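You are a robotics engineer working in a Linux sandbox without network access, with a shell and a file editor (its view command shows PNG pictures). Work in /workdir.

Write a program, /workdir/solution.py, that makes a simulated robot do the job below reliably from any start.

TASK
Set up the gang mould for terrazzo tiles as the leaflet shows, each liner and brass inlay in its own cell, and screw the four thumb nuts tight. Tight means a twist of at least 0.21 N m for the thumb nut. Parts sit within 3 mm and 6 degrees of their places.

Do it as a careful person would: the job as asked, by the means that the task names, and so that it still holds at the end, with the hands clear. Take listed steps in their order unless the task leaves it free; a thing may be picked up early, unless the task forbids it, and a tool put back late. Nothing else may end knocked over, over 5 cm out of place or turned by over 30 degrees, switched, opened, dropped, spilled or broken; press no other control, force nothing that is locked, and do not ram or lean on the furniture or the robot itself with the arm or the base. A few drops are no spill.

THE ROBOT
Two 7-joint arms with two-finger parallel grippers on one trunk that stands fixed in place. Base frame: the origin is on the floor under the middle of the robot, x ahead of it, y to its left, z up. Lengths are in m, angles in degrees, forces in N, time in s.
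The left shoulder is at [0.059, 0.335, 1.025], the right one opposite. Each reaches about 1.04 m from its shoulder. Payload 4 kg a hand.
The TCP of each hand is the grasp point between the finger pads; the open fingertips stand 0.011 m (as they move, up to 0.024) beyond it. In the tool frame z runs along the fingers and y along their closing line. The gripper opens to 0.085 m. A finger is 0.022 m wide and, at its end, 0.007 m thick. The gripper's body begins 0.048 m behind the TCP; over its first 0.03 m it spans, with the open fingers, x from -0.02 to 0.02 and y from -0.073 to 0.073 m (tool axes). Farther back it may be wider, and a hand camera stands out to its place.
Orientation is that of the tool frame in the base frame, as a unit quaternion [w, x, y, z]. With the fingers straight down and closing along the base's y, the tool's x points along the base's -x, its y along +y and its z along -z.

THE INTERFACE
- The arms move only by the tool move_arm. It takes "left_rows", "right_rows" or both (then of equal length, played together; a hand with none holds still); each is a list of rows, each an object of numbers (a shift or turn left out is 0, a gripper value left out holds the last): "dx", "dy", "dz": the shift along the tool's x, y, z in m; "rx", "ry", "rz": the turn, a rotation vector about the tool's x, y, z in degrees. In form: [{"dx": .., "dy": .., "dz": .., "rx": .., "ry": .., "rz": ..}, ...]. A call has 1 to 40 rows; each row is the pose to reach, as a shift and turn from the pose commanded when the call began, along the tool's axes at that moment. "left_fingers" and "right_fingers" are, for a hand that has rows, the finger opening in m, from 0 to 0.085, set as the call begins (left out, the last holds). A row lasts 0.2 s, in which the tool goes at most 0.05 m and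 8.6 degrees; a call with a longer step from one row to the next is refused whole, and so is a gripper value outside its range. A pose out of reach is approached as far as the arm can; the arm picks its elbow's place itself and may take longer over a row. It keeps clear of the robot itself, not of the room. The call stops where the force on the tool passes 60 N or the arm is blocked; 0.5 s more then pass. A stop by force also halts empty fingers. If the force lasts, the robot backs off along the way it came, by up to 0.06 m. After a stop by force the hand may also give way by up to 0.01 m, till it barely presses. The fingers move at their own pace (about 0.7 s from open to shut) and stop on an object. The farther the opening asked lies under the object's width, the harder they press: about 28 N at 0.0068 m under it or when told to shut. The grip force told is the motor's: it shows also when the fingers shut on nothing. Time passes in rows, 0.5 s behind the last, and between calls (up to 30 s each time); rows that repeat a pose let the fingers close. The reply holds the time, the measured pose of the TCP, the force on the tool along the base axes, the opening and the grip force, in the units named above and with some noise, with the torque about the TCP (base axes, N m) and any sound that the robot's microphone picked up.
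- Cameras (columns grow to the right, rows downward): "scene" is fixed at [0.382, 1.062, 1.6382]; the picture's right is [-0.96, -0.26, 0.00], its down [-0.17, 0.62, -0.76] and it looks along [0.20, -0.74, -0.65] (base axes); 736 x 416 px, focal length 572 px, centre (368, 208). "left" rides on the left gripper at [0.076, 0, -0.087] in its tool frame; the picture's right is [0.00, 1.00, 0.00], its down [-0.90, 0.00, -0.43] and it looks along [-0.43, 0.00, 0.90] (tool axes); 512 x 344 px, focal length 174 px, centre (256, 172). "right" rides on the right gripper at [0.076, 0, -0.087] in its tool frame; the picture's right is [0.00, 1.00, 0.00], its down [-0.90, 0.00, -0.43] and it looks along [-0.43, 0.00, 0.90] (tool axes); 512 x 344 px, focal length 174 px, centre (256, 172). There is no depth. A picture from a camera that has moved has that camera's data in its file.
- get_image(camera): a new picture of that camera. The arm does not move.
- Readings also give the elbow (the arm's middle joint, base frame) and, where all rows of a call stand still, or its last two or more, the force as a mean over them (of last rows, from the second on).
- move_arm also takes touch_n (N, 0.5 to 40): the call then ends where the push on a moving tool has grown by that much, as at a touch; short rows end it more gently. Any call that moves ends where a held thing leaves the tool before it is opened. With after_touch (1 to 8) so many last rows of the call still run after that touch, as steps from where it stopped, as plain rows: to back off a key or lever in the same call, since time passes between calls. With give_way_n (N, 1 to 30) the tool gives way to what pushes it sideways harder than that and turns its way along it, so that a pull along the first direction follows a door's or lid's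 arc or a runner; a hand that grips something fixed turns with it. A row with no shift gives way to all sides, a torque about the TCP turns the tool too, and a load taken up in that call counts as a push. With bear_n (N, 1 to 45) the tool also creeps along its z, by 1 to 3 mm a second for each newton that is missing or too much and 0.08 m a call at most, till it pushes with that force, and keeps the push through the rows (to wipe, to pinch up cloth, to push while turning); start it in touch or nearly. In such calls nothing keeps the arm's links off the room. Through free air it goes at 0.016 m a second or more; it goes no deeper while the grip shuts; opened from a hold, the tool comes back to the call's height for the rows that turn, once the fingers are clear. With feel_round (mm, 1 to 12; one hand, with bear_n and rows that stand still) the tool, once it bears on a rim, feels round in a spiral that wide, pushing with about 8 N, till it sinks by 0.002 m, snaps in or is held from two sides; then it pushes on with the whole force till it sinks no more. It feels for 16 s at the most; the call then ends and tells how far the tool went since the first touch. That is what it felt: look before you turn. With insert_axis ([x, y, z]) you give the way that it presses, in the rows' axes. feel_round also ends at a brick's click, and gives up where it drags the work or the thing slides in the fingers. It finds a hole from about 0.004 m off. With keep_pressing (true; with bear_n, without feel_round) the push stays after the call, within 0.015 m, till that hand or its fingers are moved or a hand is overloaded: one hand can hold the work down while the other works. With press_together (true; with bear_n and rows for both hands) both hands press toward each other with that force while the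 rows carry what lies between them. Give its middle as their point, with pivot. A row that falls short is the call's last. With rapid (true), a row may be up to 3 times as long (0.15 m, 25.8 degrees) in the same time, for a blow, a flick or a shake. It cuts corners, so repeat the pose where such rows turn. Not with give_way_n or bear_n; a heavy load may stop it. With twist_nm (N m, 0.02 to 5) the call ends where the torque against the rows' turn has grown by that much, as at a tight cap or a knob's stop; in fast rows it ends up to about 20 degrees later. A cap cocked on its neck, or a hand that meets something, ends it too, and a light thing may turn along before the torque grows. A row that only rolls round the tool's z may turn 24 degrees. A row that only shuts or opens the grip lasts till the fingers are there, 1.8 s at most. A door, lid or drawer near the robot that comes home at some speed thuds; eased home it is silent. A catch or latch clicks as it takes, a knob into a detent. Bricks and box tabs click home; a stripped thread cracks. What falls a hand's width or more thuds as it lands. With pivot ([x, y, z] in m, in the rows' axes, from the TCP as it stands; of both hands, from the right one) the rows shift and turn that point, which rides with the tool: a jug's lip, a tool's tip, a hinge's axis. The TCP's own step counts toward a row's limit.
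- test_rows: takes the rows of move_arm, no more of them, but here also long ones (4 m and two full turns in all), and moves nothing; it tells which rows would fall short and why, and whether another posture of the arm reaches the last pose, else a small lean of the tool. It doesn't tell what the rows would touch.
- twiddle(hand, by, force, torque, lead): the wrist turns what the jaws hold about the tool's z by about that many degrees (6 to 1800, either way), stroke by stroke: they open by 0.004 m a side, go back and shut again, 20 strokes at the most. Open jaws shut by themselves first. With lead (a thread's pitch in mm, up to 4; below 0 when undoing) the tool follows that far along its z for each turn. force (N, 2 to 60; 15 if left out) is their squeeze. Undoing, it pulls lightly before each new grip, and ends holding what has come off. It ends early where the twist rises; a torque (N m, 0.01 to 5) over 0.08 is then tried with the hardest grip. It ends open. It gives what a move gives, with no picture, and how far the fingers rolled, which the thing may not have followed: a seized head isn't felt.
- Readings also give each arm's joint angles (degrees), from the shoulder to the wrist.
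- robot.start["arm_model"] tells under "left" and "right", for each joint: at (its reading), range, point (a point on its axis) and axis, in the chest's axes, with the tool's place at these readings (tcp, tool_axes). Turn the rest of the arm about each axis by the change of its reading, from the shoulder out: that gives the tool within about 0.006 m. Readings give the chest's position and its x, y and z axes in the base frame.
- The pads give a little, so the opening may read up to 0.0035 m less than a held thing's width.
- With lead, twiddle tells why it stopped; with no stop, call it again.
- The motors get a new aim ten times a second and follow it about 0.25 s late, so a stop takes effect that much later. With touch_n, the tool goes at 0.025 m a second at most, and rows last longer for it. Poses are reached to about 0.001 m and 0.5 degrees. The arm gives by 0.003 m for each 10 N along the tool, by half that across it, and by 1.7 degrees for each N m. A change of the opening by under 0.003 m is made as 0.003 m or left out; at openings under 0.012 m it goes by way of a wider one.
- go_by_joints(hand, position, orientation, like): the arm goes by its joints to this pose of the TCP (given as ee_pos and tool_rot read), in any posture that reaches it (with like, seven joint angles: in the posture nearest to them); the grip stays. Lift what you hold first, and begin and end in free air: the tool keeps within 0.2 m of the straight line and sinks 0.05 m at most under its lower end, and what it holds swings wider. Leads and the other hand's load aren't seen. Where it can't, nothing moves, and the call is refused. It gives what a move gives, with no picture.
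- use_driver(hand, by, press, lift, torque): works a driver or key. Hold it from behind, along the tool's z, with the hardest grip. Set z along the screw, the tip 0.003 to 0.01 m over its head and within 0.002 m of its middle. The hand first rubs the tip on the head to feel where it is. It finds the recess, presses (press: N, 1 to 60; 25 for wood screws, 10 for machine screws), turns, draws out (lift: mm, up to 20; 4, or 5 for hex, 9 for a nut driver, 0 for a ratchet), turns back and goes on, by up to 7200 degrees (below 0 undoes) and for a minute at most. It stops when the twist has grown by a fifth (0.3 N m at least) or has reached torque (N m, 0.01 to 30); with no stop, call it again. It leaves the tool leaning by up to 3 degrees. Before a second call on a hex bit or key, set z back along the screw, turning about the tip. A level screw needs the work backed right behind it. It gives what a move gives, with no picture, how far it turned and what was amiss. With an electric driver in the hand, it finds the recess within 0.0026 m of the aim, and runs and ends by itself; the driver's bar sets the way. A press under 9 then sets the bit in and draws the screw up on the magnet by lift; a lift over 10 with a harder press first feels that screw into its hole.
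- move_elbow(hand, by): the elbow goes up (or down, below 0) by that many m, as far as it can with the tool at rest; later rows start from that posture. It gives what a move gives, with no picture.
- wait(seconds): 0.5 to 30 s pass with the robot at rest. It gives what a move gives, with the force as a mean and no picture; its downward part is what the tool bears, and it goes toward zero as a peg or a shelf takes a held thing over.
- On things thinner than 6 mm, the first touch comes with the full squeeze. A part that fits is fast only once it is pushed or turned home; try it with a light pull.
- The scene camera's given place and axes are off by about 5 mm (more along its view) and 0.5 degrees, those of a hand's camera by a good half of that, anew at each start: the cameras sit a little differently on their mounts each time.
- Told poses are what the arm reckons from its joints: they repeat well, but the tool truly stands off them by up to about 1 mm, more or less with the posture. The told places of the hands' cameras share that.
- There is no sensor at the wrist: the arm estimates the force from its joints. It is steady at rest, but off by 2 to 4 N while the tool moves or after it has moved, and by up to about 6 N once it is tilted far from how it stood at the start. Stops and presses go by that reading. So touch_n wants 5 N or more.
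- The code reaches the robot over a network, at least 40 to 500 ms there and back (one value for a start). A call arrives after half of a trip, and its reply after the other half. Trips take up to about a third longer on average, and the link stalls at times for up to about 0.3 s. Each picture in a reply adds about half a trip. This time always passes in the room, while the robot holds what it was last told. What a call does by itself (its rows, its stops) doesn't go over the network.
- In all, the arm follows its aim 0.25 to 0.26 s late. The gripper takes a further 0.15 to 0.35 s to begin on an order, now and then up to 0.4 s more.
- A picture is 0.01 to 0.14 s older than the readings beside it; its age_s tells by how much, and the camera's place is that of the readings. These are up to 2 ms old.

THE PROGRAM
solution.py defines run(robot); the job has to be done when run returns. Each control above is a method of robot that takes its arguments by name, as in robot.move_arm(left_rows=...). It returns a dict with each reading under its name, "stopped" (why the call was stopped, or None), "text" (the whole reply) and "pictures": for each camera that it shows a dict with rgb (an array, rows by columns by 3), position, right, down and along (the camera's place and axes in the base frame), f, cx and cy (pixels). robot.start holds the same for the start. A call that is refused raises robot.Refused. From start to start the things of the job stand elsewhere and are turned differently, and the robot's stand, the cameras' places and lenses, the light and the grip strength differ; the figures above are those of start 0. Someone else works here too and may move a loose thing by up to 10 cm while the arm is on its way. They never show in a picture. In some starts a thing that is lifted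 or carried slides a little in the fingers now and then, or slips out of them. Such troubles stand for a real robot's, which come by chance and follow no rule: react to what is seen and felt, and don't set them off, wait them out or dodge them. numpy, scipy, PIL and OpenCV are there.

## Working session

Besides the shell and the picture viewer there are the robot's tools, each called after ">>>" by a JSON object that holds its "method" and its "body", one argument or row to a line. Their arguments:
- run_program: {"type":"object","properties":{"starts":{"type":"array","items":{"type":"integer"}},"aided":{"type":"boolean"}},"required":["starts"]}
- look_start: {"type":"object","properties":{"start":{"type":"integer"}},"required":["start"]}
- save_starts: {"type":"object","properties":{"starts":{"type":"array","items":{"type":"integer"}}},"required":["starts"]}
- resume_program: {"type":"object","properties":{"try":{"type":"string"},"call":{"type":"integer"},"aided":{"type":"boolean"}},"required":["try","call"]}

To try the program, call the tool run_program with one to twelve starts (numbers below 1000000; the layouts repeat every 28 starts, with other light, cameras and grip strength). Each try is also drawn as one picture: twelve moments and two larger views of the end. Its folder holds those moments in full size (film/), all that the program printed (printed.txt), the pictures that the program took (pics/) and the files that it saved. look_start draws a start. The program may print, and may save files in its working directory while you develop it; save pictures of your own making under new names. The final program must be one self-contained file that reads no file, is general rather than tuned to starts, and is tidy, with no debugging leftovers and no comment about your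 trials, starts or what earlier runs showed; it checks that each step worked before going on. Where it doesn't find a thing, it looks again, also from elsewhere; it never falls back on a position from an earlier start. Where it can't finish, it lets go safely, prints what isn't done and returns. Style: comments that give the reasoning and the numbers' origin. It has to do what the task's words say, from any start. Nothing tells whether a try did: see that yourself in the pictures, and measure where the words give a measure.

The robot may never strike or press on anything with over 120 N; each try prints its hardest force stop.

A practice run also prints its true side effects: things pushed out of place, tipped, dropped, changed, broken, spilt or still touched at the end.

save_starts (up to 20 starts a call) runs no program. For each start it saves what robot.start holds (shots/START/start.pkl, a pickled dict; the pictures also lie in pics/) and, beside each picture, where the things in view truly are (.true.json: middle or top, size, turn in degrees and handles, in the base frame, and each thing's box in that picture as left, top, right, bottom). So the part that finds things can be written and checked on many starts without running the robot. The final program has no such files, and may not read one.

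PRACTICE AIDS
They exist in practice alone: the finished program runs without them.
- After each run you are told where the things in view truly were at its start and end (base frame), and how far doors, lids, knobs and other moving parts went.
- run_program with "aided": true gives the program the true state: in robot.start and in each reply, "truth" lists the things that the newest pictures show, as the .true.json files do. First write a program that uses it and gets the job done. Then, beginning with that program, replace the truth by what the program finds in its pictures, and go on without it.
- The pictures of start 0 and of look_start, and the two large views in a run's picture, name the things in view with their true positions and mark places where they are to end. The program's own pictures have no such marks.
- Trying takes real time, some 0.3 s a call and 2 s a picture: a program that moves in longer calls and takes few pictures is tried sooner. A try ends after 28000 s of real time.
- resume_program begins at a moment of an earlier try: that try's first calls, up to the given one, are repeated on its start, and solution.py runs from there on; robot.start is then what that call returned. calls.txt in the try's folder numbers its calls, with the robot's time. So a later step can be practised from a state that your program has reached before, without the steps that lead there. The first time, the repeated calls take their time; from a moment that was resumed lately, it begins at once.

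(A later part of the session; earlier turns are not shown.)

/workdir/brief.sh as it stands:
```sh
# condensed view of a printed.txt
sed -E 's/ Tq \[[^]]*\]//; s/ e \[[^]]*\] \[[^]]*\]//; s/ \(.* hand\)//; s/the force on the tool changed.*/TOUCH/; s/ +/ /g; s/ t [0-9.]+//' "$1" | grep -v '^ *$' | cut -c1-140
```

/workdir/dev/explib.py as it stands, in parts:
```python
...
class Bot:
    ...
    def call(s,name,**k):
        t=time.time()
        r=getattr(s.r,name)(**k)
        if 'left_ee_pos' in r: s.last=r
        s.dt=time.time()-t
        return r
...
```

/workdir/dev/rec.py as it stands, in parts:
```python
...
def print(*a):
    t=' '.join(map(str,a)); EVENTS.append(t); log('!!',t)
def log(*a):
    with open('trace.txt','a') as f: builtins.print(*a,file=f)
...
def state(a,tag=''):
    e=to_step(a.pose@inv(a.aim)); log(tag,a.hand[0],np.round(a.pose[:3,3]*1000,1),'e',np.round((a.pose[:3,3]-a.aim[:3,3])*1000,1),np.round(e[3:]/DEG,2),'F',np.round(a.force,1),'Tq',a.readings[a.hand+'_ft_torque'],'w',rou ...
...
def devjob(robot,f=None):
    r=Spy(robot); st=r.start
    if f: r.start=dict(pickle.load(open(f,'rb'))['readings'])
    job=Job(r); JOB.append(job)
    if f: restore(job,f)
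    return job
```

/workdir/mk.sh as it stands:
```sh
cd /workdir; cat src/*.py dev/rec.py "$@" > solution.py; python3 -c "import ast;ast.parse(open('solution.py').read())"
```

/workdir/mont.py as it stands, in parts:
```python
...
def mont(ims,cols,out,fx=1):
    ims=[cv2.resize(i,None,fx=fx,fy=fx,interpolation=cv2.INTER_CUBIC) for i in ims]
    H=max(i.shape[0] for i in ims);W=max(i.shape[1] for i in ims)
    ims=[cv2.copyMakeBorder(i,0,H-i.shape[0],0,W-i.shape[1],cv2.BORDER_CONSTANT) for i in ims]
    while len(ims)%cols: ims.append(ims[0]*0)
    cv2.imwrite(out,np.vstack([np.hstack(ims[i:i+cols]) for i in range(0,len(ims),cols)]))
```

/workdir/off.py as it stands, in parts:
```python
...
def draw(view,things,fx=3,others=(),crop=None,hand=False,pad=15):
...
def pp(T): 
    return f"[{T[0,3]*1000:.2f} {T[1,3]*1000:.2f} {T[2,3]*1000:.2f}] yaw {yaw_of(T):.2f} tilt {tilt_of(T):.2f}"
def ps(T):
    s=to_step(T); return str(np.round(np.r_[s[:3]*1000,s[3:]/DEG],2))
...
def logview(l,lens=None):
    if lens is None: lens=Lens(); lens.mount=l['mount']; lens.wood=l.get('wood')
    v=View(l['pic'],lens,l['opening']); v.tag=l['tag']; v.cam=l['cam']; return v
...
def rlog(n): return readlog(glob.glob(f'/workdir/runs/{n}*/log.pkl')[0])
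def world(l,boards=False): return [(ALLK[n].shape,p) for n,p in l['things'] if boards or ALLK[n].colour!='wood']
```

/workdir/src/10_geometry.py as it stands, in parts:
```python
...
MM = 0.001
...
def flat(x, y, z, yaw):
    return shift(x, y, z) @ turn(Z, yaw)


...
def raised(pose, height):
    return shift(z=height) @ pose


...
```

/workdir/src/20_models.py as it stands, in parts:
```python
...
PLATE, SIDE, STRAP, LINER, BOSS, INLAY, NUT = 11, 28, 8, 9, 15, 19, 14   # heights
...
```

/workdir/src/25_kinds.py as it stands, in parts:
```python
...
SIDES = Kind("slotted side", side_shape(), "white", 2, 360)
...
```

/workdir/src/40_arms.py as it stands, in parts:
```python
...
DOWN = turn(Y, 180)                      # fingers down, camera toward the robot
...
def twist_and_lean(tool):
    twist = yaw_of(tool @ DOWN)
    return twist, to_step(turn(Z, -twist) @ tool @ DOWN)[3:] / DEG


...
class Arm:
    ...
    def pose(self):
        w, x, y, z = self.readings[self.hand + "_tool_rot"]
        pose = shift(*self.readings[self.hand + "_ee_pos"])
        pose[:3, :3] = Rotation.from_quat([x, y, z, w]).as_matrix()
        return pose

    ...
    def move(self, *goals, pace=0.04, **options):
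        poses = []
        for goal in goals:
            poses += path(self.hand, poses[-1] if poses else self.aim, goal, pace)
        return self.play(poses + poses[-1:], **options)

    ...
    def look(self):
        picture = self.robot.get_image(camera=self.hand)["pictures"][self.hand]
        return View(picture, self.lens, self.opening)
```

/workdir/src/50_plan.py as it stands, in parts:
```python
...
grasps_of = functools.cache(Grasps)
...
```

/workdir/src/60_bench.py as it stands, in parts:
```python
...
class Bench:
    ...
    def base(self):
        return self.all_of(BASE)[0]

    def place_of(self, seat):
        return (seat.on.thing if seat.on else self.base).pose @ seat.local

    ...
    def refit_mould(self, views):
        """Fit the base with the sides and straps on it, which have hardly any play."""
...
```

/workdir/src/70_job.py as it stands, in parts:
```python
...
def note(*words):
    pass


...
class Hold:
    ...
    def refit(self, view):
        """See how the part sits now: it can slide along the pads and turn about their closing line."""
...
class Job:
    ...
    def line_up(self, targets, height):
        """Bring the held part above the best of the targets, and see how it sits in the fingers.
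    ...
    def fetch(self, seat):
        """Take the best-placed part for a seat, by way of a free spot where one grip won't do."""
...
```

View /workdir/runs/021_start0/film.png

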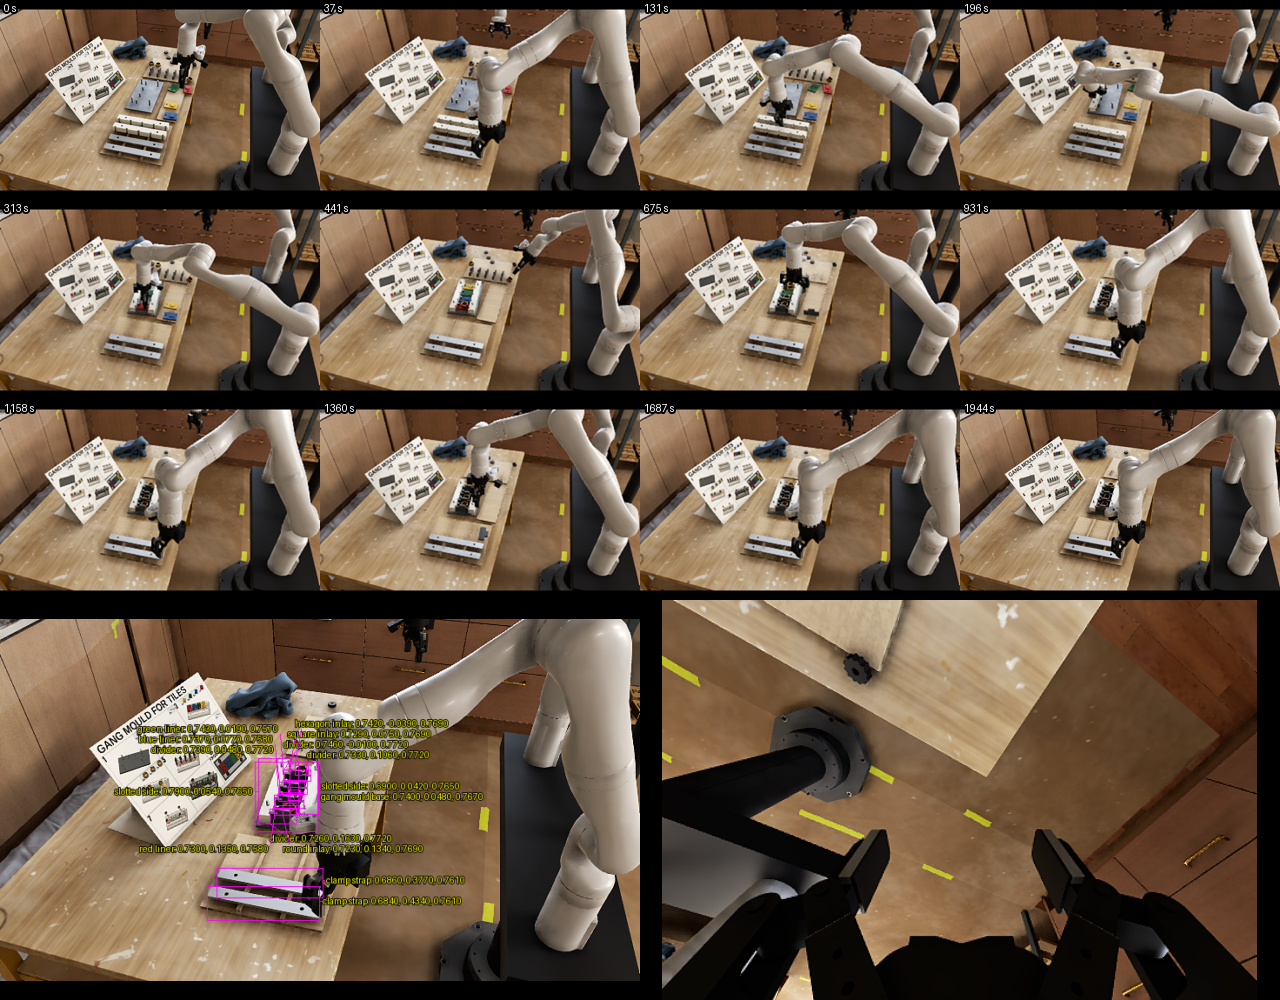

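```bash
cd /workdir && bash brief.sh runs/021_start7/trace.txt | grep -v 'look' | head -90; grep -n -B3 -A12 'plan divider 5' runs/021_start0/trace.txt | head -40
```

```text
 found base 0.32 [753.5 144.5 740.0] yaw -89.1 tilt 0.0
 found slotted side 0.48 [673.3 425.6 757.0] yaw -2.0 tilt 0.0
 found slotted side 0.47 [761.4 594.3 740.0] yaw 175.7 tilt 0.0
 found strap 0.48 [674.8 483.8 757.0] yaw 178.0 tilt 0.0
 found strap 0.44 [678.2 540.9 757.0] yaw 178.0 tilt 0.0
 found red liner 0.5 [526.2 104.4 746.3] yaw 175.1 tilt 12.6
 found blue liner 0.45 [570.9 272.1 749.0] yaw -131.6 tilt 0.0
 found green liner 0.46 [558.9 12.9 749.0] yaw 176.8 tilt 0.0
 found yellow liner 0.47 [535.9 184.2 748.0] yaw -79.6 tilt 12.0
 found divider 0.39 [584.7 -96.0 749.0] yaw 89.8 tilt 0.0
 found divider 0.3 [634.6 -96.0 749.0] yaw 90.3 tilt 0.0
 found divider 0.3 [785.2 -96.1 749.0] yaw 90.2 tilt 0.0
 found divider 0.27 [735.1 -96.1 749.0] yaw 90.0 tilt 0.0
 found divider 0.23 [684.5 -96.0 749.0] yaw 91.4 tilt 0.0
 found square inlay 0.42 [585.9 -213.6 749.0] yaw 25.4 tilt 0.0
 found round inlay 0.37 [540.2 -150.4 746.1] yaw -0.0 tilt 22.8
 found hexagon inlay 0.35 [684.6 -184.3 749.0] yaw 30.1 tilt 0.0
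 found thumb nut 0.56 [649.8 -247.5 749.0] yaw 3.5 tilt 0.0
 found thumb nut 0.52 [653.2 -353.5 740.0] yaw 5.9 tilt 0.0
 found thumb nut 0.45 [683.3 -295.0 740.0] yaw 9.3 tilt 0.0
 found thumb nut 0.29 [541.4 -267.8 747.3] yaw 2.9 tilt 41.6
 slide [753.5 144.5 740.0] yaw -89.1 tilt 0.0 [721.5 160.5 740.0] yaw -89.1 tilt 0.0
 mould 0.47 0.42 960 [ 0.2 0.46 -0.04 -0. -0.01 -0.27]
 mould 0.47 0.47 812 [-1.87 -0.48 0.1 0. 0.01 0.42]
 mould 0.34 0.48 802 [4.13 3.58 0.12 0. 0.01 0.13]
== checkpoint base call 41 cpu 28
 plan slotted side, pin side left True 1.77 20.0 30.2 6.0 6.0
 confirm slotted side 0.81 0.72 [-0.42 -1.24 0. 0. 0. -0.1 ]
gripped 30.2 l [757.5 596. 778.6] F [-1.2 0.3 1.8] w 29.9 39.1 
 held 0.73 0.63 0.63 0.63 [ 0.24 -0.04 0.12 -0.06 0.12 -0.08]
 mould 0.68 0.68 583 [ 1.56 -0.27 0.06 -0. -0. -0.03]
entry 38.7 l [775.1 160.3 827.7] F [-0.1 0.9 -0.9] w 29.9 38.7 
bottom 36.5 l [775.7 160.3 825.5] F [-0.1 0.8 0. ] w 29.9 38.7 6: TOUCH
bottom 36.5 l [775.4 160.3 825.5] F [-0.4 0.6 -0.1] w 29.9 38.4 8: TOUCH
 held 0.72 0.63 0.62 [ 0.24 -0.01 0.99 -0.08 -0.54 0.03]
 mould 0.67 0.67 583 [ 0.2 -0.23 -0.04 0. 0.01 -0. ]
entry 38.8 l [775.1 160.3 826.7] F [ 2.9 1.3 -1.5] w 29.9 39.3 
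bottom 37.8 l [775.1 160.3 825.7] F [1. 1.4 0.9] w 29.9 39.2 5: TOUCH
bottom 37.8 l [775.1 160.3 825.7] F [0.6 1. 1. ] w 29.9 39.2 8: TOUCH
 held 0.69 0.6 0.56 [ 0.01 -0.01 0.12 -0.08 -0.17 0. ]
 mould 0.65 0.65 574 [-0.16 -0.38 -0.05 0. 0. 0.05]
entry 39.3 l [775.2 160.5 827.1] F [ 3. 1.2 -1.7] w 29.9 38.7 
bottom 37.7 l [775.1 160.4 825.5] F [1.2 0.7 0.1] w 29.9 38.9 5: TOUCH
bottom 37.7 l [775.1 160.4 825.5] F [ 0.9 0.1 -0.4] w 29.9 39.2 8: TOUCH
 held 0.68 0.6 0.55 [ 0.05 -0.04 0.08 -0.07 -0.05 -0.02]
 mould 0.63 0.63 572 [ 0.51 -0.04 -0.19 0.01 0.01 -0.01]
entry 39.3 l [775.3 160.5 827. ] F [ 2.5 1.5 -0.1] w 29.9 38.8 
bottom 37.7 l [775.2 160.4 825.4] F [2.5 1.1 0.4] w 29.9 38.5 5: TOUCH
bottom 37.7 l [775.1 160.4 825.4] F [0.8 0.6 0.9] w 29.9 39.0 7: TOUCH
!! 164 s: the slotted side, pin side does not go in
 held 0.79 0.69 0.69 [-0.02 -0. 0.2 -0.14 -0.41 0.01]
set down 4.0 l [704.8 158.3 789.5] F [-0.7 -0.6 -0.4] w 29.9 38.9 8: TOUCH
 found base 0.2 [725.2 155.0 740.0] yaw -88.8 tilt 0.0
 found slotted side 0.48 [673.6 426.2 757.0] yaw -1.9 tilt 0.0
 found strap 0.49 [674.8 483.6 757.0] yaw 178.0 tilt 0.0
 found strap 0.44 [676.7 540.6 757.0] yaw 178.0 tilt 0.0
 found red liner 0.51 [526.1 104.1 746.0] yaw 175.1 tilt 12.5
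 found blue liner 0.45 [571.0 272.4 749.0] yaw -131.7 tilt 0.0
 found green liner 0.45 [558.8 12.8 749.0] yaw 176.8 tilt 0.0
 found yellow liner 0.47 [535.6 184.1 747.9] yaw -79.6 tilt 12.0
 found divider 0.36 [584.6 -95.9 749.0] yaw 89.7 tilt 0.0
 found divider 0.29 [634.2 -95.8 749.0] yaw 90.6 tilt 0.0
 found divider 0.29 [784.9 -96.0 749.0] yaw 90.2 tilt 0.0
 found divider 0.29 [734.8 -95.8 749.0] yaw 90.0 tilt 0.0
 found divider 0.21 [685.2 -95.8 749.0] yaw 90.1 tilt 0.0
 found square inlay 0.43 [586.1 -213.4 749.0] yaw 25.3 tilt 0.0
 found round inlay 0.39 [540.1 -150.3 746.3] yaw -0.1 tilt 23.0
 found hexagon inlay 0.37 [684.4 -184.5 749.0] yaw 31.2 tilt 0.0
 found thumb nut 0.56 [649.9 -247.5 749.0] yaw 3.7 tilt 0.0
 found thumb nut 0.51 [653.2 -353.6 740.0] yaw 6.1 tilt 0.0
 found thumb nut 0.42 [683.4 -295.0 740.0] yaw 8.6 tilt 0.0
 found thumb nut 0.31 [541.9 -267.7 747.9] yaw 3.5 tilt 41.5
 missing slotted side
 found base 0.15 [723.5 155.8 740.0] yaw -88.8 tilt 0.0
 found slotted side 0.43 [672.4 426.4 757.0] yaw -2.0 tilt 0.0
 found strap 0.45 [674.9 483.6 757.0] yaw 178.0 tilt 0.0
 found strap 0.41 [675.9 540.9 757.0] yaw 178.0 tilt 0.0
 found red liner 0.38 [526.0 103.0 745.6] yaw 174.9 tilt 12.8
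 found blue liner 0.36 [570.2 272.7 749.0] yaw -131.2 tilt 0.0
 found green liner 0.46 [558.6 12.7 749.0] yaw 176.7 tilt 0.0
 found yellow liner 0.41 [535.0 184.4 748.1] yaw -79.8 tilt 11.9
 found divider 0.32 [584.5 -96.0 749.0] yaw 89.8 tilt 0.0
 found divider 0.29 [634.2 -95.9 749.0] yaw 90.3 tilt 0.0
 found divider 0.28 [784.9 -96.0 749.0] yaw 90.1 tilt 0.0
 found divider 0.26 [734.7 -95.9 749.0] yaw 90.1 tilt 0.0
 found divider 0.23 [684.2 -96.1 749.0] yaw 90.9 tilt 0.0
 found square inlay 0.42 [585.2 -215.2 749.0] yaw 25.7 tilt 0.0
 found round inlay 0.36 [540.1 -151.7 746.4] yaw 0.1 tilt 24.9
 found hexagon inlay 0.34 [683.1 -183.8 749.0] yaw 28.8 tilt 0.0
 found thumb nut 0.44 [683.4 -295.3 740.0] yaw 9.2 tilt 0.0
266-  mould 0.69 0.69 1833 [-0.48  0.07  0.03 -0.01  0.   -0.02]
267-  seated divider 4 0.68 0.68 193 [ 0.6  -0.19  1.06  0.12  0.38  0.02]
268-== checkpoint 12 call 343 t 779.8 cpu 66
269:  plan divider 5 right True 2.6 25.0 32.5 6.0 6.0
270-  [look r 345 ]
271-  confirm divider 0.38 0.34 [-1.34 -0.56  0.    0.    0.   -0.01]
272-gripped 32.5 r [ 780.1 -195.   804.5] e [ 0.1 -0.1  0. ] [-0.26  0.04  0.14] F [-1.  -2.8  1.8] Tq [0.25, -0.17, 0.37] w 34.0 27.6 t 790.3  
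273-!! 792 s: the divider can't be set in as it is held
274-  [look r 353 ]
275-  held 0.28 0.61 0.5 [  1.35  -0.    -3.01   0.   -12.05  -0.02]
276-  [look r 357 ]
277-  held 0.39 0.34 0.31 [ 0.06 -0.    0.76 -0.   -0.06 -0.03]
278-set down -1.8 r [574.4 291.9 803.1] e [0.4 0.4 0.9] [ 0.01 -0.15 -0.13] F [-0.1 -1.6  3. ] Tq [0.03, 0.09, 0.45] w 34.0 27.2 t 814.4  
279-  [look l 366 ]
280-  [look l 368 ]
281-  [look l 370 ]
```

View /workdir/runs/021_start7/film.png

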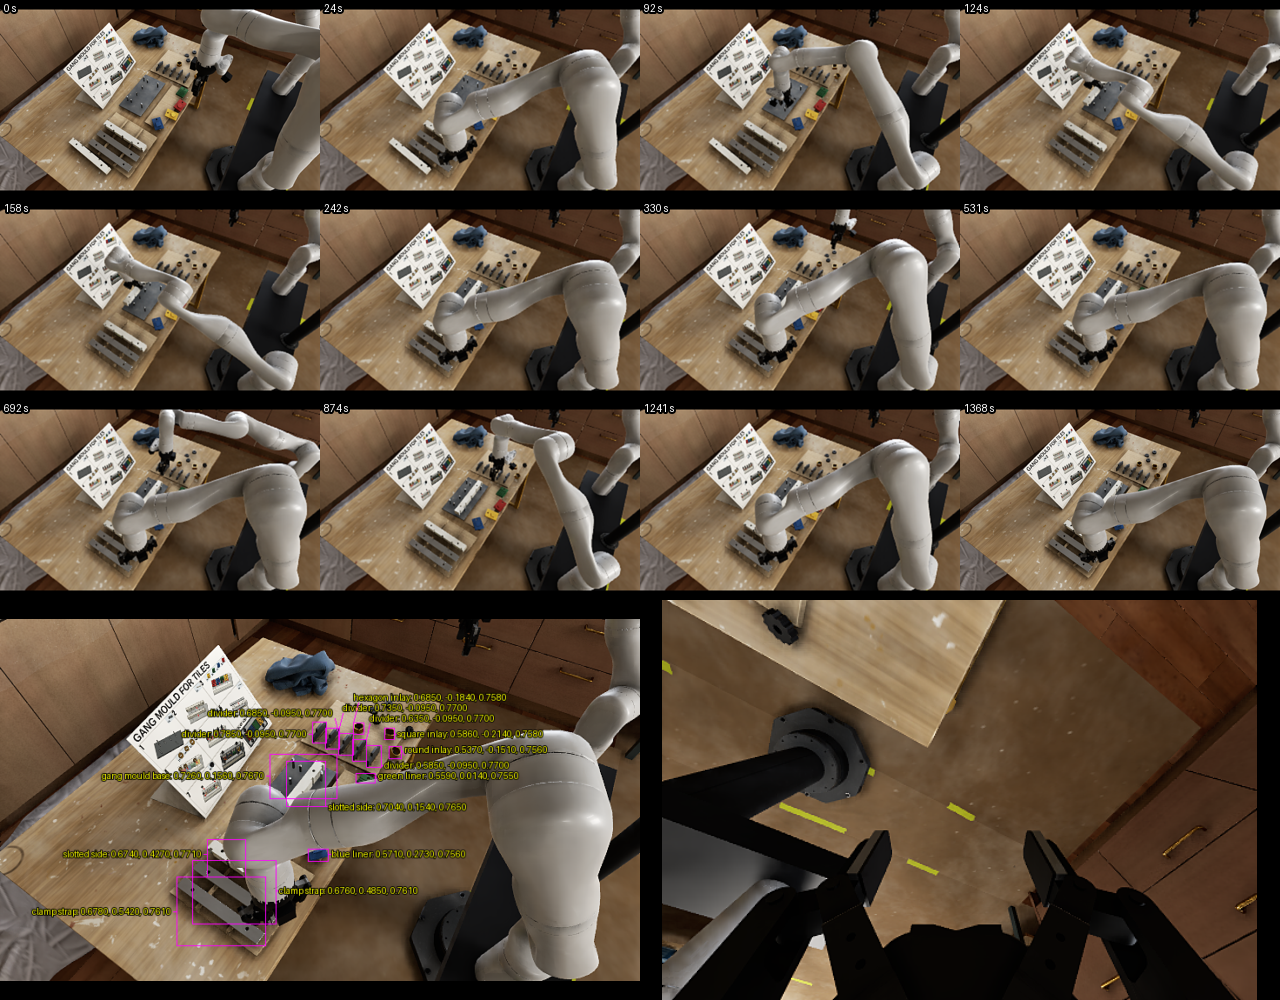

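```bash
cd /workdir && grep -n 'look\|held\|entry\|bottom\|set down' runs/021_start7/trace.txt | sed -n 14,45p | cut -c1-230; cat > t40.py <<'E'
from off import *
import sys
# usage: t40.py RUN call[,call..] : draw next entry's things on this picture
L=rlog(sys.argv[1]); calls=[int(c) for c in sys.argv[2].split(',')]; fx=int(sys.argv[3]) if len(sys.argv)>3 else 2
ims=[]
for c in calls:
    i=[k for k,l in enumerate(L) if l['n']==c][0]
    v=logview(L[i]); ims.append(draw(v,world(L[min(i+1,len(L)-1)]),fx))
cv2.imwrite('v/a.png',np.vstack(ims) if len(ims)<3 else mont(ims,2))
E
cat mont.py
```

```text
37:  [look l 34 ]
39:  [look l 41 ]
43:  [look l 46 ]
46:  [look l 54 ]
47:  held 0.73 0.63 0.63 0.63 [ 0.24 -0.04  0.12 -0.06  0.12 -0.08]
49:entry 38.7 l [775.1 160.3 827.7] e [ 0.2  0.  -0.2] [-0.19 -0.03 -0.03] F [-0.1  0.9 -0.9] Tq [-0.05, -0.02, 0.07] w 29.9 38.7 t 122.3  
50:bottom 36.5 l [775.7 160.3 825.5] e [ 0.8  0.  -0. ] [-0.19 -0.34  0.02] F [-0.1  0.8  0. ] Tq [-0.16, 0.11, 0.03] w 29.9 38.7 t 124.3  6 (left hand): the force on the tool changed by as much 
51:bottom 36.5 l [775.4 160.3 825.5] e [ 0.5  0.  -0. ] [-0.2  -0.36 -0.06] F [-0.4  0.6 -0.1] Tq [-0.03, 0.11, 0.01] w 29.9 38.4 t 126.6  8 (left hand): the force on the tool changed by as much 
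52:  [look l 61 ]
53:  held 0.72 0.63 0.62 [ 0.24 -0.01  0.99 -0.08 -0.54  0.03]
55:entry 38.8 l [775.1 160.3 826.7] e [ 0.4  0.2 -0.2] [ 0.14 -0.11  0.06] F [ 2.9  1.3 -1.5] Tq [0.01, 0.04, 0.08] w 29.9 39.3 t 134.6  
56:bottom 37.8 l [775.1 160.3 825.7] e [0.4 0.2 0. ] [ 0.14 -0.27  0.09] F [1.  1.4 0.9] Tq [0.0, 0.1, 0.05] w 29.9 39.2 t 136.2  5 (left hand): the force on the tool changed by as much 
57:bottom 37.8 l [775.1 160.3 825.7] e [0.4 0.2 0. ] [ 0.14 -0.11  0.06] F [0.6 1.  1. ] Tq [0.0, 0.12, 0.02] w 29.9 39.2 t 138.4  8 (left hand): the force on the tool changed by as much 
58:  [look l 68 ]
59:  held 0.69 0.6 0.56 [ 0.01 -0.01  0.12 -0.08 -0.17  0.  ]
61:entry 39.3 l [775.2 160.5 827.1] e [0.7 0.2 0.2] [ 0.14 -0.17  0.03] F [ 3.   1.2 -1.7] Tq [-0.02, 0.17, 0.11] w 29.9 38.7 t 146.3  
62:bottom 37.7 l [775.1 160.4 825.5] e [0.6 0.1 0. ] [ 0.15 -0.17  0.03] F [1.2 0.7 0.1] Tq [0.08, 0.19, 0.09] w 29.9 38.9 t 147.9  5 (left hand): the force on the tool changed by as much 
63:bottom 37.7 l [775.1 160.4 825.5] e [0.6 0.1 0. ] [ 0.15 -0.17  0.03] F [ 0.9  0.1 -0.4] Tq [0.05, 0.27, 0.05] w 29.9 39.2 t 150.1  8 (left hand): the force on the tool changed by as much 
64:  [look l 75 ]
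65:  held 0.68 0.6 0.55 [ 0.05 -0.04  0.08 -0.07 -0.05 -0.02]
67:entry 39.3 l [775.3 160.5 827. ] e [0.8 0.6 0.2] [-0.   -0.04  0.04] F [ 2.5  1.5 -0.1] Tq [0.1, 0.01, 0.04] w 29.9 38.8 t 158.1  
68:bottom 37.7 l [775.2 160.4 825.4] e [0.7 0.5 0. ] [0.08 0.04 0.03] F [2.5 1.1 0.4] Tq [0.27, -0.02, 0.06] w 29.9 38.5 t 159.8  5 (left hand): the force on the tool changed by as much 
69:bottom 37.7 l [775.1 160.4 825.4] e [0.6 0.5 0. ] [ 0.09 -0.14 -0.02] F [0.8 0.6 0.9] Tq [0.14, 0.04, 0.06] w 29.9 39.0 t 162.0  7 (left hand): the force on the tool changed by as much 
71:  [look l 84 ]
72:  held 0.79 0.69 0.69 [-0.02 -0.    0.2  -0.14 -0.41  0.01]
73:set down 4.0 l [704.8 158.3 789.5] e [ 0.6 -0.2 -0. ] [ 0.38 -0.28 -0.07] F [-0.7 -0.6 -0.4] Tq [0.05, -0.02, 0.13] w 29.9 38.9 t 178.8  8 (left hand): the force on the tool changed by as much 
74:  [look l 90 ]
75:  [look l 92 ]
76:  [look l 94 ]
77:  [look l 96 ]
78:  [look l 98 ]
79:  [look l 100 ]
import pickle,cv2,numpy as np,sys
def mont(ims,cols,out,fx=1):
    ims=[cv2.resize(i,None,fx=fx,fy=fx,interpolation=cv2.INTER_CUBIC) for i in ims]
    H=max(i.shape[0] for i in ims);W=max(i.shape[1] for i in ims)
    ims=[cv2.copyMakeBorder(i,0,H-i.shape[0],0,W-i.shape[1],cv2.BORDER_CONSTANT) for i in ims]
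    while len(ims)%cols: ims.append(ims[0]*0)
    cv2.imwrite(out,np.vstack([np.hstack(ims[i:i+cols]) for i in range(0,len(ims),cols)]))
```

```bash
cd /workdir && cat > t40.py <<'E'
from off import *
import sys
# usage: t40.py RUN call[,call..] [fx] [raw]: draw next entry's things on this picture
L=rlog(sys.argv[1]); calls=[int(c) for c in sys.argv[2].split(',')]; fx=int(sys.argv[3]) if len(sys.argv)>3 else 2
ims=[]
for c in calls:
    i=[k for k,l in enumerate(L) if l['n']==c][0]
    v=logview(L[i]); ims.append(draw(v,[] if len(sys.argv)>4 else world(L[min(i+1,len(L)-1)]),fx))
mont(ims,1 if len(ims)<3 else 2,'v/a.png')
E
python3 t40.py 021_start7 54 3
```

```text
(no output)
```

View /workdir/v/a.png

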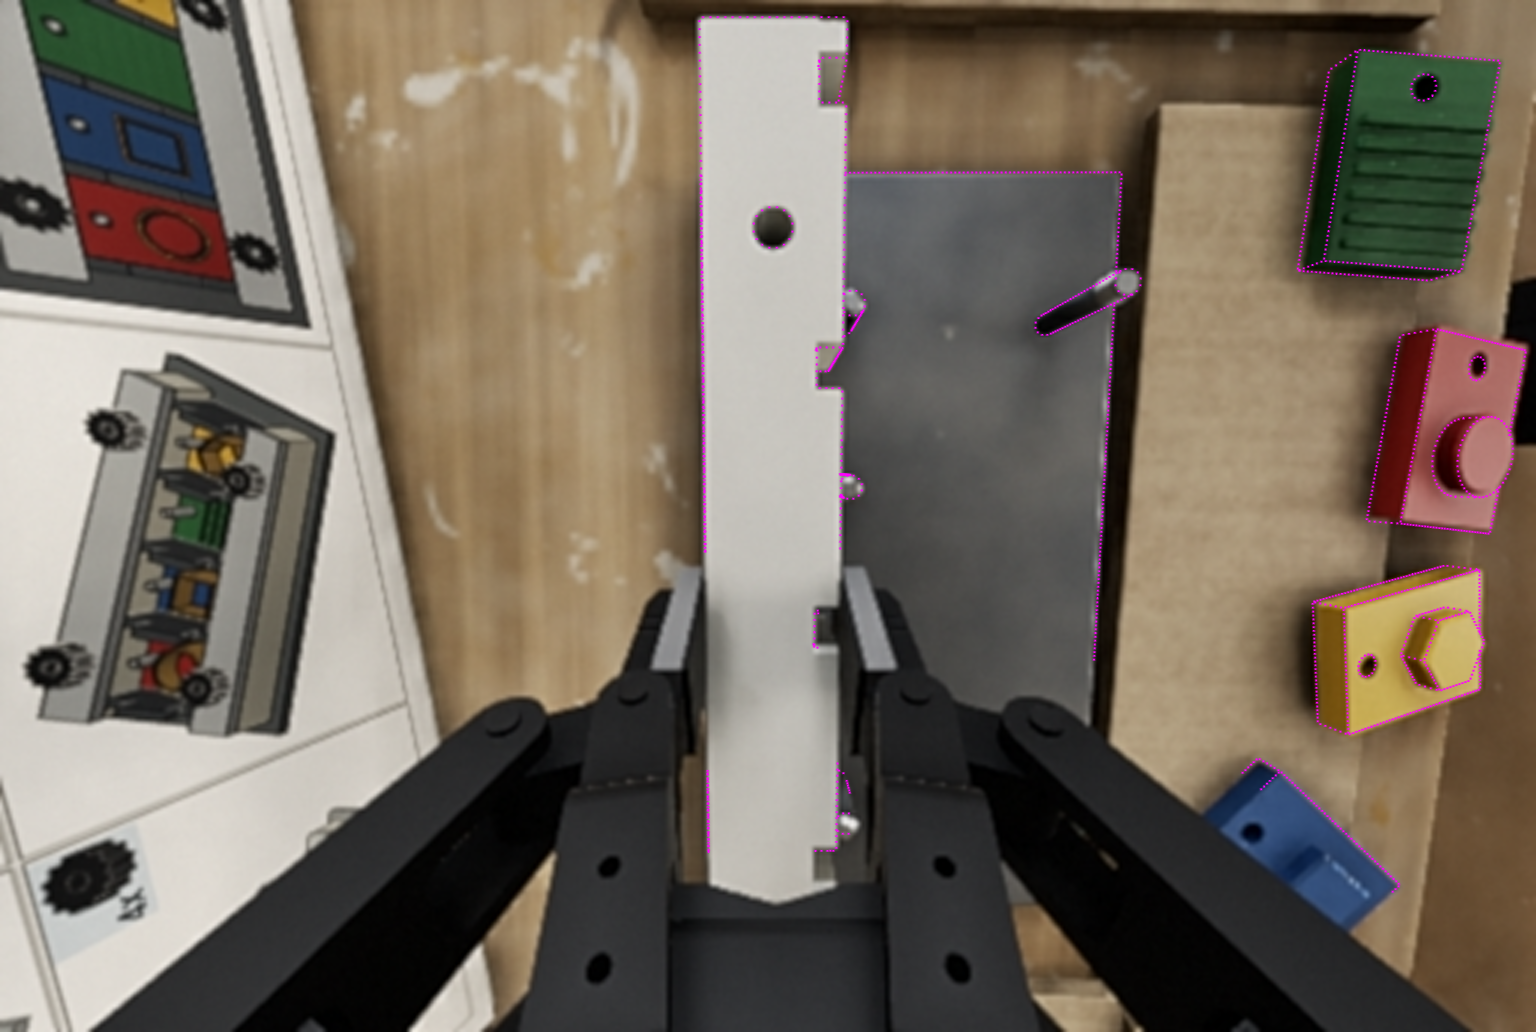

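```bash
cd /workdir && cat > dev/e10.py <<'E'
def run(robot):
    job=devjob(robot,'/workdir/runs/021_start7/ck_base.pkl')
    bench=job.bench; seat=bench.seats[0]; height=seat.entry+0.008
    job.fetch(seat); hold=job.hold; arm=hold.arm
    place=bench.place_of(seat)
    target,play,view=job.line_up([place],height); bench.refit_mould([view])
    tool=bench.place_of(seat)@hold.grip
    def S(tag):
        arm.note(job.robot.wait(seconds=0.5)); state(arm,tag+' %.1f'%((arm.pose[2,3]-tool[2,3])*1000))
    for h in (48,45,43,41,39,37,35,33,31):
        arm.play([raised(tool,h*MM)]*2,free=False); S('h%d'%h)
    v=arm.look(); hold.sure=False; g=hold.grip; hold.refit(v); hold.grip=g; bench.refit_mould([v])
    log(arm.readings['text'])
    arm.move(raised(tool,0.052),pace=0.004)
    spot=bench.base.pose@flat(0,-0.02,PLATE*MM,180); tool=spot@hold.grip
    arm.move(raised(tool,0.052)); arm.move(raised(tool,0.008),pace=0.005)
    for h in (6,4,3,2,1,0,-1,-2):
        arm.play([raised(tool,h*MM)]*2,free=False); S('s%d'%h)
    v=arm.look(); hold.refit(v)
E
bash mk.sh dev/e10.py
```

```text
(no output)
```

>>> {"method": "resume_program", "body": {
  "try": "021_start7",
  "call": 41
}}

```text
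start 7: the program ran to its end; ended at 164 s after 52 calls; force stops 0; side effects: gang red on the floor; gang yellow on the floor; gang side0 is still touched; picture: runs/022_start7/film.png
truly, at the start (base frame, m): gang mould base middle [0.754, 0.145, 0.767], turned -89.0 degrees; slotted side middle [0.761, 0.595, 0.754], turned 176.0 degrees; clamp strap middle [0.678, 0.542, 0.761], turned -2.0 degrees; slotted side middle [0.674, 0.427, 0.771], turned -2.0 degrees; clamp strap middle [0.676, 0.485, 0.761], turned -2.0 degrees; divider middle [0.585, -0.095, 0.77], turned -90.0 degrees; divider middle [0.635, -0.095, 0.77], turned -90.0 degrees; divider middle [0.685, -0.095, 0.77], turned -90.0 degrees; divider middle [0.735, -0.095, 0.77], turned -90.0 degrees; divider middle [0.785, -0.095, 0.77], turned -90.0 degrees; round inlay middle [0.537, -0.151, 0.756], turned -118.0 degrees; red liner middle [0.525, 0.104, 0.753], turned 175.0 degrees; square inlay middle [0.586, -0.214, 0.758], turned 26.0 degrees; blue liner middle [0.571, 0.273, 0.756], turned -132.0 degrees; green liner middle [0.559, 0.014, 0.755], turned 177.0 degrees; hexagon inlay middle [0.685, -0.184, 0.758], turned -90.0 degrees
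truly, at the end (base frame, m): gang mould base middle [0.692, 0.156, 0.767], turned -90.0 degrees; slotted side middle [0.706, 0.155, 0.793], turned 91.0 degrees; clamp strap middle [0.678, 0.542, 0.761], turned -2.0 degrees; slotted side middle [0.674, 0.427, 0.771], turned -2.0 degrees; clamp strap middle [0.676, 0.485, 0.761], turned -2.0 degrees; divider middle [0.685, -0.095, 0.77], turned -90.0 degrees; divider middle [0.735, -0.095, 0.77], turned -90.0 degrees; divider middle [0.785, -0.095, 0.77], turned -90.0 degrees; round inlay middle [0.537, -0.151, 0.756], turned -118.0 degrees; square inlay middle [0.586, -0.214, 0.758], turned 26.0 degrees; blue liner middle [0.55, 0.274, 0.756], turned -132.0 degrees; green liner middle [0.534, 0.015, 0.755], turned 177.0 degrees; hexagon inlay middle [0.685, -0.184, 0.758], turned -90.0 degrees; yellow liner middle [0.257, 0.172, 0.007], turned 175.0 degrees; thumb nut middle [0.537, -0.269, 0.752], turned -90.0 degrees; thumb nut middle [0.65, -0.248, 0.756], turned -90.0 degrees
```

```bash
cd /workdir && cut -c1-200 runs/022_start7/trace.txt; python3 - <<'E'
from off import *
L=rlog('022'); print([l['n'] for l in L])
mont([draw(logview(l),world(L[min(i+1,len(L)-1)]),2) for i,l in enumerate(L)][-2:],1,'v/a.png')
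E
```

```text
  plan slotted side, pin side left True 1.77 20.0 30.2 6.0 6.0
  [look l 46 ]
  confirm slotted side 0.8 0.7 [-0.07 -0.83  0.    0.    0.   -0.05]
gripped 30.2 l [756.7 596.  778.8] e [0.  0.3 0.6] [ 0.17 -0.13  0.06] F [-0.5  0.   2.2] Tq [0.06, 0.29, 0.05] w 29.9 39.1 t 109.7  
  [look l 54 ]
  held 0.71 0.62 0.61 0.56 [-0.55 -0.05  0.12 -0.08  0.11  0.02]
  mould 0.65 0.65 586 [ 2.23 -0.43 -0.03  0.    0.   -0.02]
h48 47.7 l [774.5 160.6 837.1] e [-0.1  0.  -0.3] [ 0.09  0.17 -0.08] F [ 0.7  0.8 -2.4] Tq [-0.02, 0.06, -0.06] w 29.9 39.0 t 120.3  
h45 45.2 l [774.5 160.2 834.6] e [-0.1 -0.4  0.2] [ 0.09  0.17 -0.08] F [ 0.3  1.3 -2. ] Tq [-0.12, 0.04, 0.13] w 29.9 39.0 t 122.6  
h43 44.1 l [774.6 160.4 833.5] e [-0.  -0.2  1.1] [-0.26  0.01 -0.05] F [ 0.4  1.4 -0.2] Tq [-0.33, 0.03, 0.11] w 29.9 39.0 t 124.9  
h41 44.1 l [774.8 160.3 833.5] e [ 0.2 -0.3  3.1] [-0.24 -0.01 -0.13] F [-0.8  1.7  3.7] Tq [-0.28, 0.09, 0.06] w 29.9 38.8 t 127.2  
h39 44.1 l [774.7 160.3 833.5] e [0. 0. 0.] [0. 0. 0.] F [-0.8  0.9  5.8] Tq [-0.21, 0.09, 0.06] w 29.9 38.7 t 129.4  
h37 44.1 l [774.7 160.3 833.5] e [0. 0. 0.] [0. 0. 0.] F [-4.   1.7 14. ] Tq [-0.17, 0.2, 0.08] w 29.9 38.5 t 131.7  
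h35 44.1 l [775.7 160.3 833.5] e [0.1 0.  0. ] [0. 0. 0.] F [-6.3  2.5 24. ] Tq [-0.39, 0.19, -0.04] w 29.9 38.9 t 133.9  
h33 44.1 l [776.1 160.3 833.5] e [0.1 0.  0. ] [0. 0. 0.] F [-8.9  2.2 35.7] Tq [-0.34, 0.42, 0.09] w 29.9 38.6 t 136.2  
h31 35.6 l [777.7 160.3 825. ] e [0.1 0.  0. ] [0. 0. 0.] F [-4.6  0.6 38.6] Tq [-0.19, 0.49, 0.14] w 29.9 39.0 t 138.4  
  [look l 73 ]
  held 0.68 0.66 0.66 [ 0.52 -0.05  9.09 -0.06 -0.36 -0.18]
  mould 0.58 0.58 530 [-0.46  0.1  -0.01  0.    0.    0.02]
time_s: 138.4
left_ee_pos: [0.7777, 0.1603, 0.825]
left_tool_rot: [0.118, 0.703, -0.689, 0.129]
left_force: [-4.6, 0.6, 38.6]
left_mean force: [-4.61, 0.65, 38.58]
left_ft_torque: [-0.19, 0.49, 0.14]
left_gripper_width: 0.0299
left_gripper_force: 39.0
left_joint angles: [1.7, 74.4, -20.2, 21.9, -0.4, 81.1, 82.1]
left_elbow: [0.465, 0.323, 1.1401]
right_ee_pos: [0.5, -0.5194, 0.9504]
right_tool_rot: [-0.001, 0.966, 0.26, 0.001]
right_force: [0.4, 0.1, -0.1]
right_mean force: [0.44, 0.05, -0.05]
right_ft_torque: [-0.17, 0.08, 0.02]
right_gripper_width: 0.0303
right_gripper_force: 0.0
right_joint angles: [-38.1, 30.1, -22.9, 87.2, 12.3, 65.3, 42.9]
right_elbow: [0.221, -0.463, 1.39]
chest position: [-0.001, -0.0004, 1.0247]
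chest axes: [[1.0, 0.0, 0.0011], [0.0, 1.0, 0.0002], [-0.0011, -0.0002, 1.0]]
s6 19.6 l [707.1 158.6 809. ] e [0. 0. 0.] [0. 0. 0.] F [-7.7  1.7 27.9] Tq [-0.09, 0.02, 0.28] w 29.9 39.1 t 147.4  ['thud, thud']
s4 11.4 l [708.7 158.5 800.8] e [0. 0. 0.] [-0.07  0.07 -0.1 ] F [-3.3  0.9 38. ] Tq [-0.23, -0.23, 0.16] w 29.9 38.3 t 149.6  ['thud, thud']
s3 4.6 l [708. 159. 794.] e [ 3.3 -0.8  1.6] [-0.24 -0.65 -0.04] F [ 2.4 -1.  38. ] Tq [-0.08, -0.11, 0.11] w 29.9 39.0 t 151.8  ['thud, thud']
s2 4.5 l [707.9 159.  793.9] e [ 3.2 -0.8  2.5] [-0.31 -0.73 -0.02] F [ 1.6 -0.6 39.5] Tq [-0.13, -0.12, 0.18] w 29.9 38.9 t 154.1  ['thud, thud']
s1 4.4 l [707.9 159.  793.8] e [ 3.2 -0.8  3.4] [-0.31 -0.73 -0.02] F [ 0.9 -0.4 40.8] Tq [-0.18, -0.14, 0.13] w 29.9 38.5 t 156.3  ['thud, thud']
s0 4.5 l [708.9 159.6 793.9] e [0.  0.4 0. ] [0. 0. 0.] F [ 0.  -0.8  0.8] Tq [0.04, -0.08, 0.11] w 29.9 38.9 t 159.1  ['thud, thud']
s-1 4.0 l [705.7 159.7 793.4] e [-0.9 -0.1 -0.1] [ 0.08  0.08 -0.01] F [1.  0.2 6.9] Tq [0.41, -0.06, 0.16] w 29.9 39.1 t 161.3  ['thud, thud']
s-2 4.0 l [705.7 159.7 793.4] e [0. 0. 0.] [0. 0. 0.] F [-1.1  1.7 13. ] Tq [-0.28, -0.07, 0.08] w 29.9 39.6 t 163.6  ['thud, thud']
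  [look l 93 ]
  held 0.07 0.66 0.26 [-0.06  0.07 22.77 -0.04  0.91 -0.04]
[46, 54, 73, 93]
```

View /workdir/v/a.png

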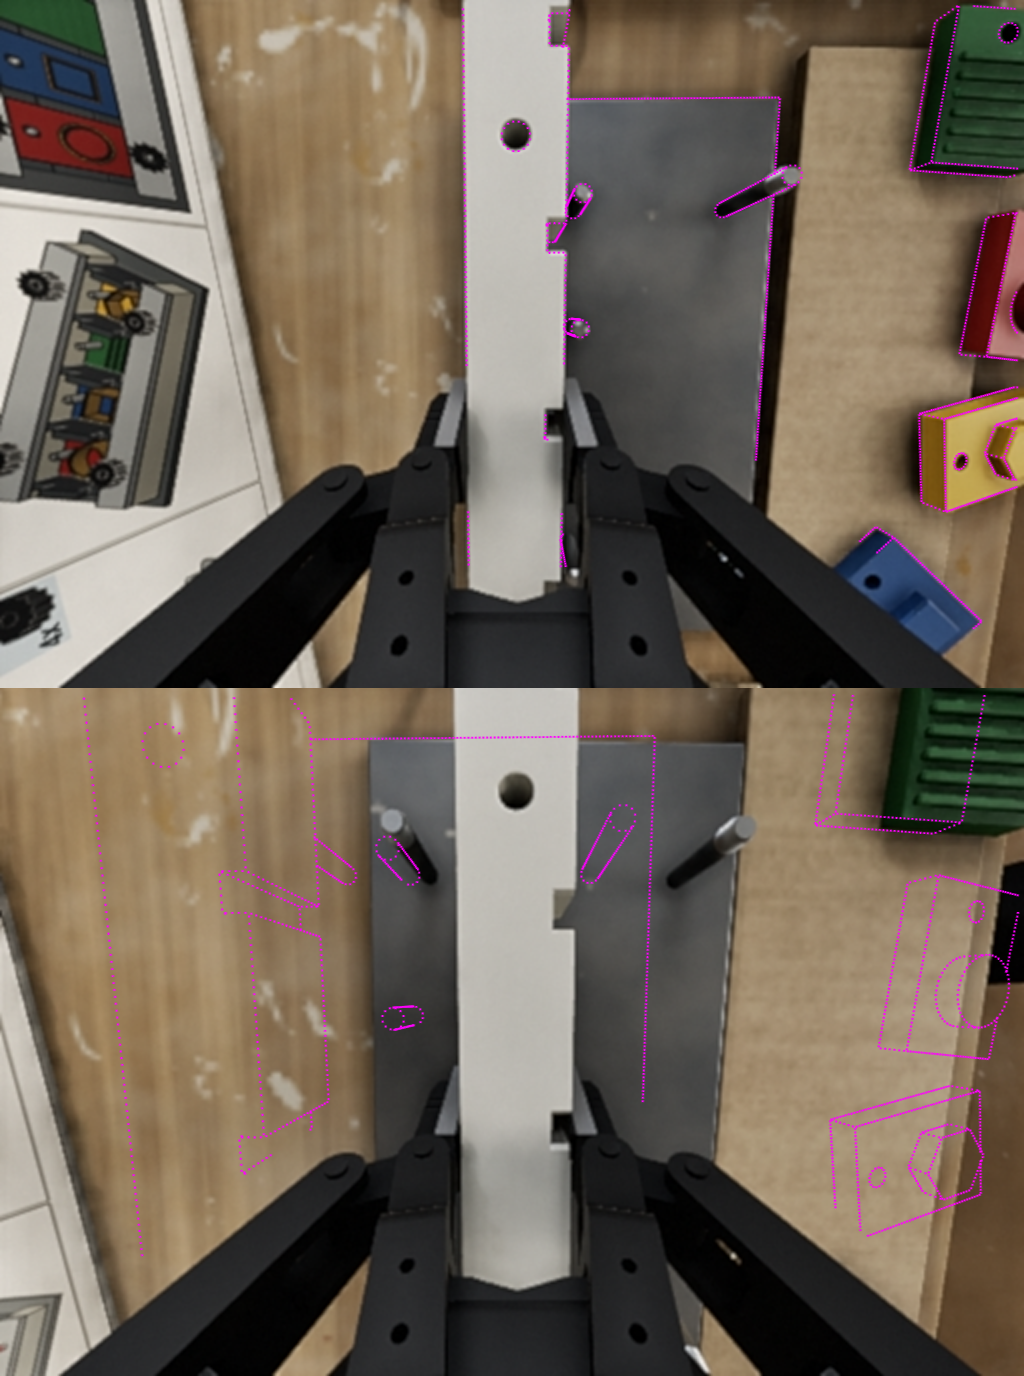

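```bash
cd /workdir && python3 - <<'E'
from off import *
L=rlog('021_start0')
for l in L:
    if 41<=l['n']<=80:
        print(l['n'],l['cam'],'aim',pp(l['aim']@DOWN),'|',[pp(p) for n,p in l['things'] if n=='slotted side'][0], ps(l['mount']))
G=grasps_of(SIDES)
for t in G.tools:
    le=twist_and_lean(t)[1][1]
    if abs(abs(le)-30)<1 and abs(t[0,3])<0.01: print(np.round(t[:3,3]*1000,1),le)
E
grep -rhi 'short' runs/0*/printed.txt runs/0*/trace.txt | cut -c1-300 | sort | uniq -c | sort -rn | head
```

```text
41 left aim [675.10 137.76 838.20] yaw -81.48 tilt 0.32 | [688.77 260.82 757.00] yaw 1.74 tilt 0.00 [-1.06 -2.71  2.82  0.21  0.06  0.09]
46 left aim [689.70 260.54 839.01] yaw -177.97 tilt 5.04 | [688.77 260.82 757.00] yaw 1.74 tilt 0.00 [-1.06 -2.71  2.82  0.21  0.06  0.09]
54 left aim [719.74 47.71 803.11] yaw -83.60 tilt 5.05 | [689.51 261.57 757.00] yaw 1.71 tilt 0.00 [-1.06 -2.71  2.82  0.21  0.06  0.09]
61 left aim [719.16 52.08 840.19] yaw 96.35 tilt 29.90 | [719.74 46.56 749.00] yaw 96.41 tilt 0.00 [-1.06 -2.71  2.82  0.21  0.06  0.09]
69 left aim [788.70 59.48 833.63] yaw 96.40 tilt 30.05 | [719.86 43.99 749.00] yaw 96.38 tilt 0.00 [-1.06 -2.71  2.82  0.21  0.06  0.09]
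71 left aim [788.96 58.02 830.18] yaw 96.46 tilt 30.52 | [788.87 55.25 806.47] yaw 96.33 tilt 0.50 [-1.06 -2.71  2.82  0.21  0.06  0.09]
78 left aim [789.55 57.51 838.79] yaw 96.49 tilt 30.55 | [788.24 52.57 751.00] yaw 96.71 tilt 0.00 [-1.06 -2.71  2.82  0.21  0.06  0.09]
[-5.6  0.  31. ] -30.00000000000001
[ 5.6 -0.  31. ] -30.00000000000001
[-6.9  0.  38. ] -30.00000000000001
[ 6.9 -0.  38. ] -30.00000000000001
[ 5.6  0.  31. ] 29.999999999999986
[-5.6  0.  31. ] 29.999999999999986
[ 6.9  0.  38. ] 29.999999999999986
[-6.9  0.  38. ] 29.999999999999986
[-9.4 -0.  31. ] -30.00000000000001
[-8.1 -0.  38. ] -30.00000000000001
[-9.4  0.  31. ] 29.999999999999986
[-8.1  0.  38. ] 29.999999999999986
[ 9.4  0.  31. ] -30.00000000000001
[ 8.1  0.  38. ] -30.00000000000001
[ 9.4  0.  31. ] 29.999999999999986
[ 8.1  0.  38. ] 29.999999999999986
      3 While setting a part aside: the arm fell short
      3 !! While setting a part aside: the arm fell short
      2 !! GIVE UP the arm fell short
      1 left hand out of reach, approached as far as the arm can: row 6 (row 6: joint 4 at its end (1 is at the shoulder); short by 0.041 m and 0.0 degrees)
      1 GIVE UP the arm fell short
      1 <run_path>.Trouble: the arm fell short
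      1 633 s: the arm fell short
      1 460 s: the arm fell short
      1 1341 s: the arm fell short
      1 1330 s: the arm fell short
```

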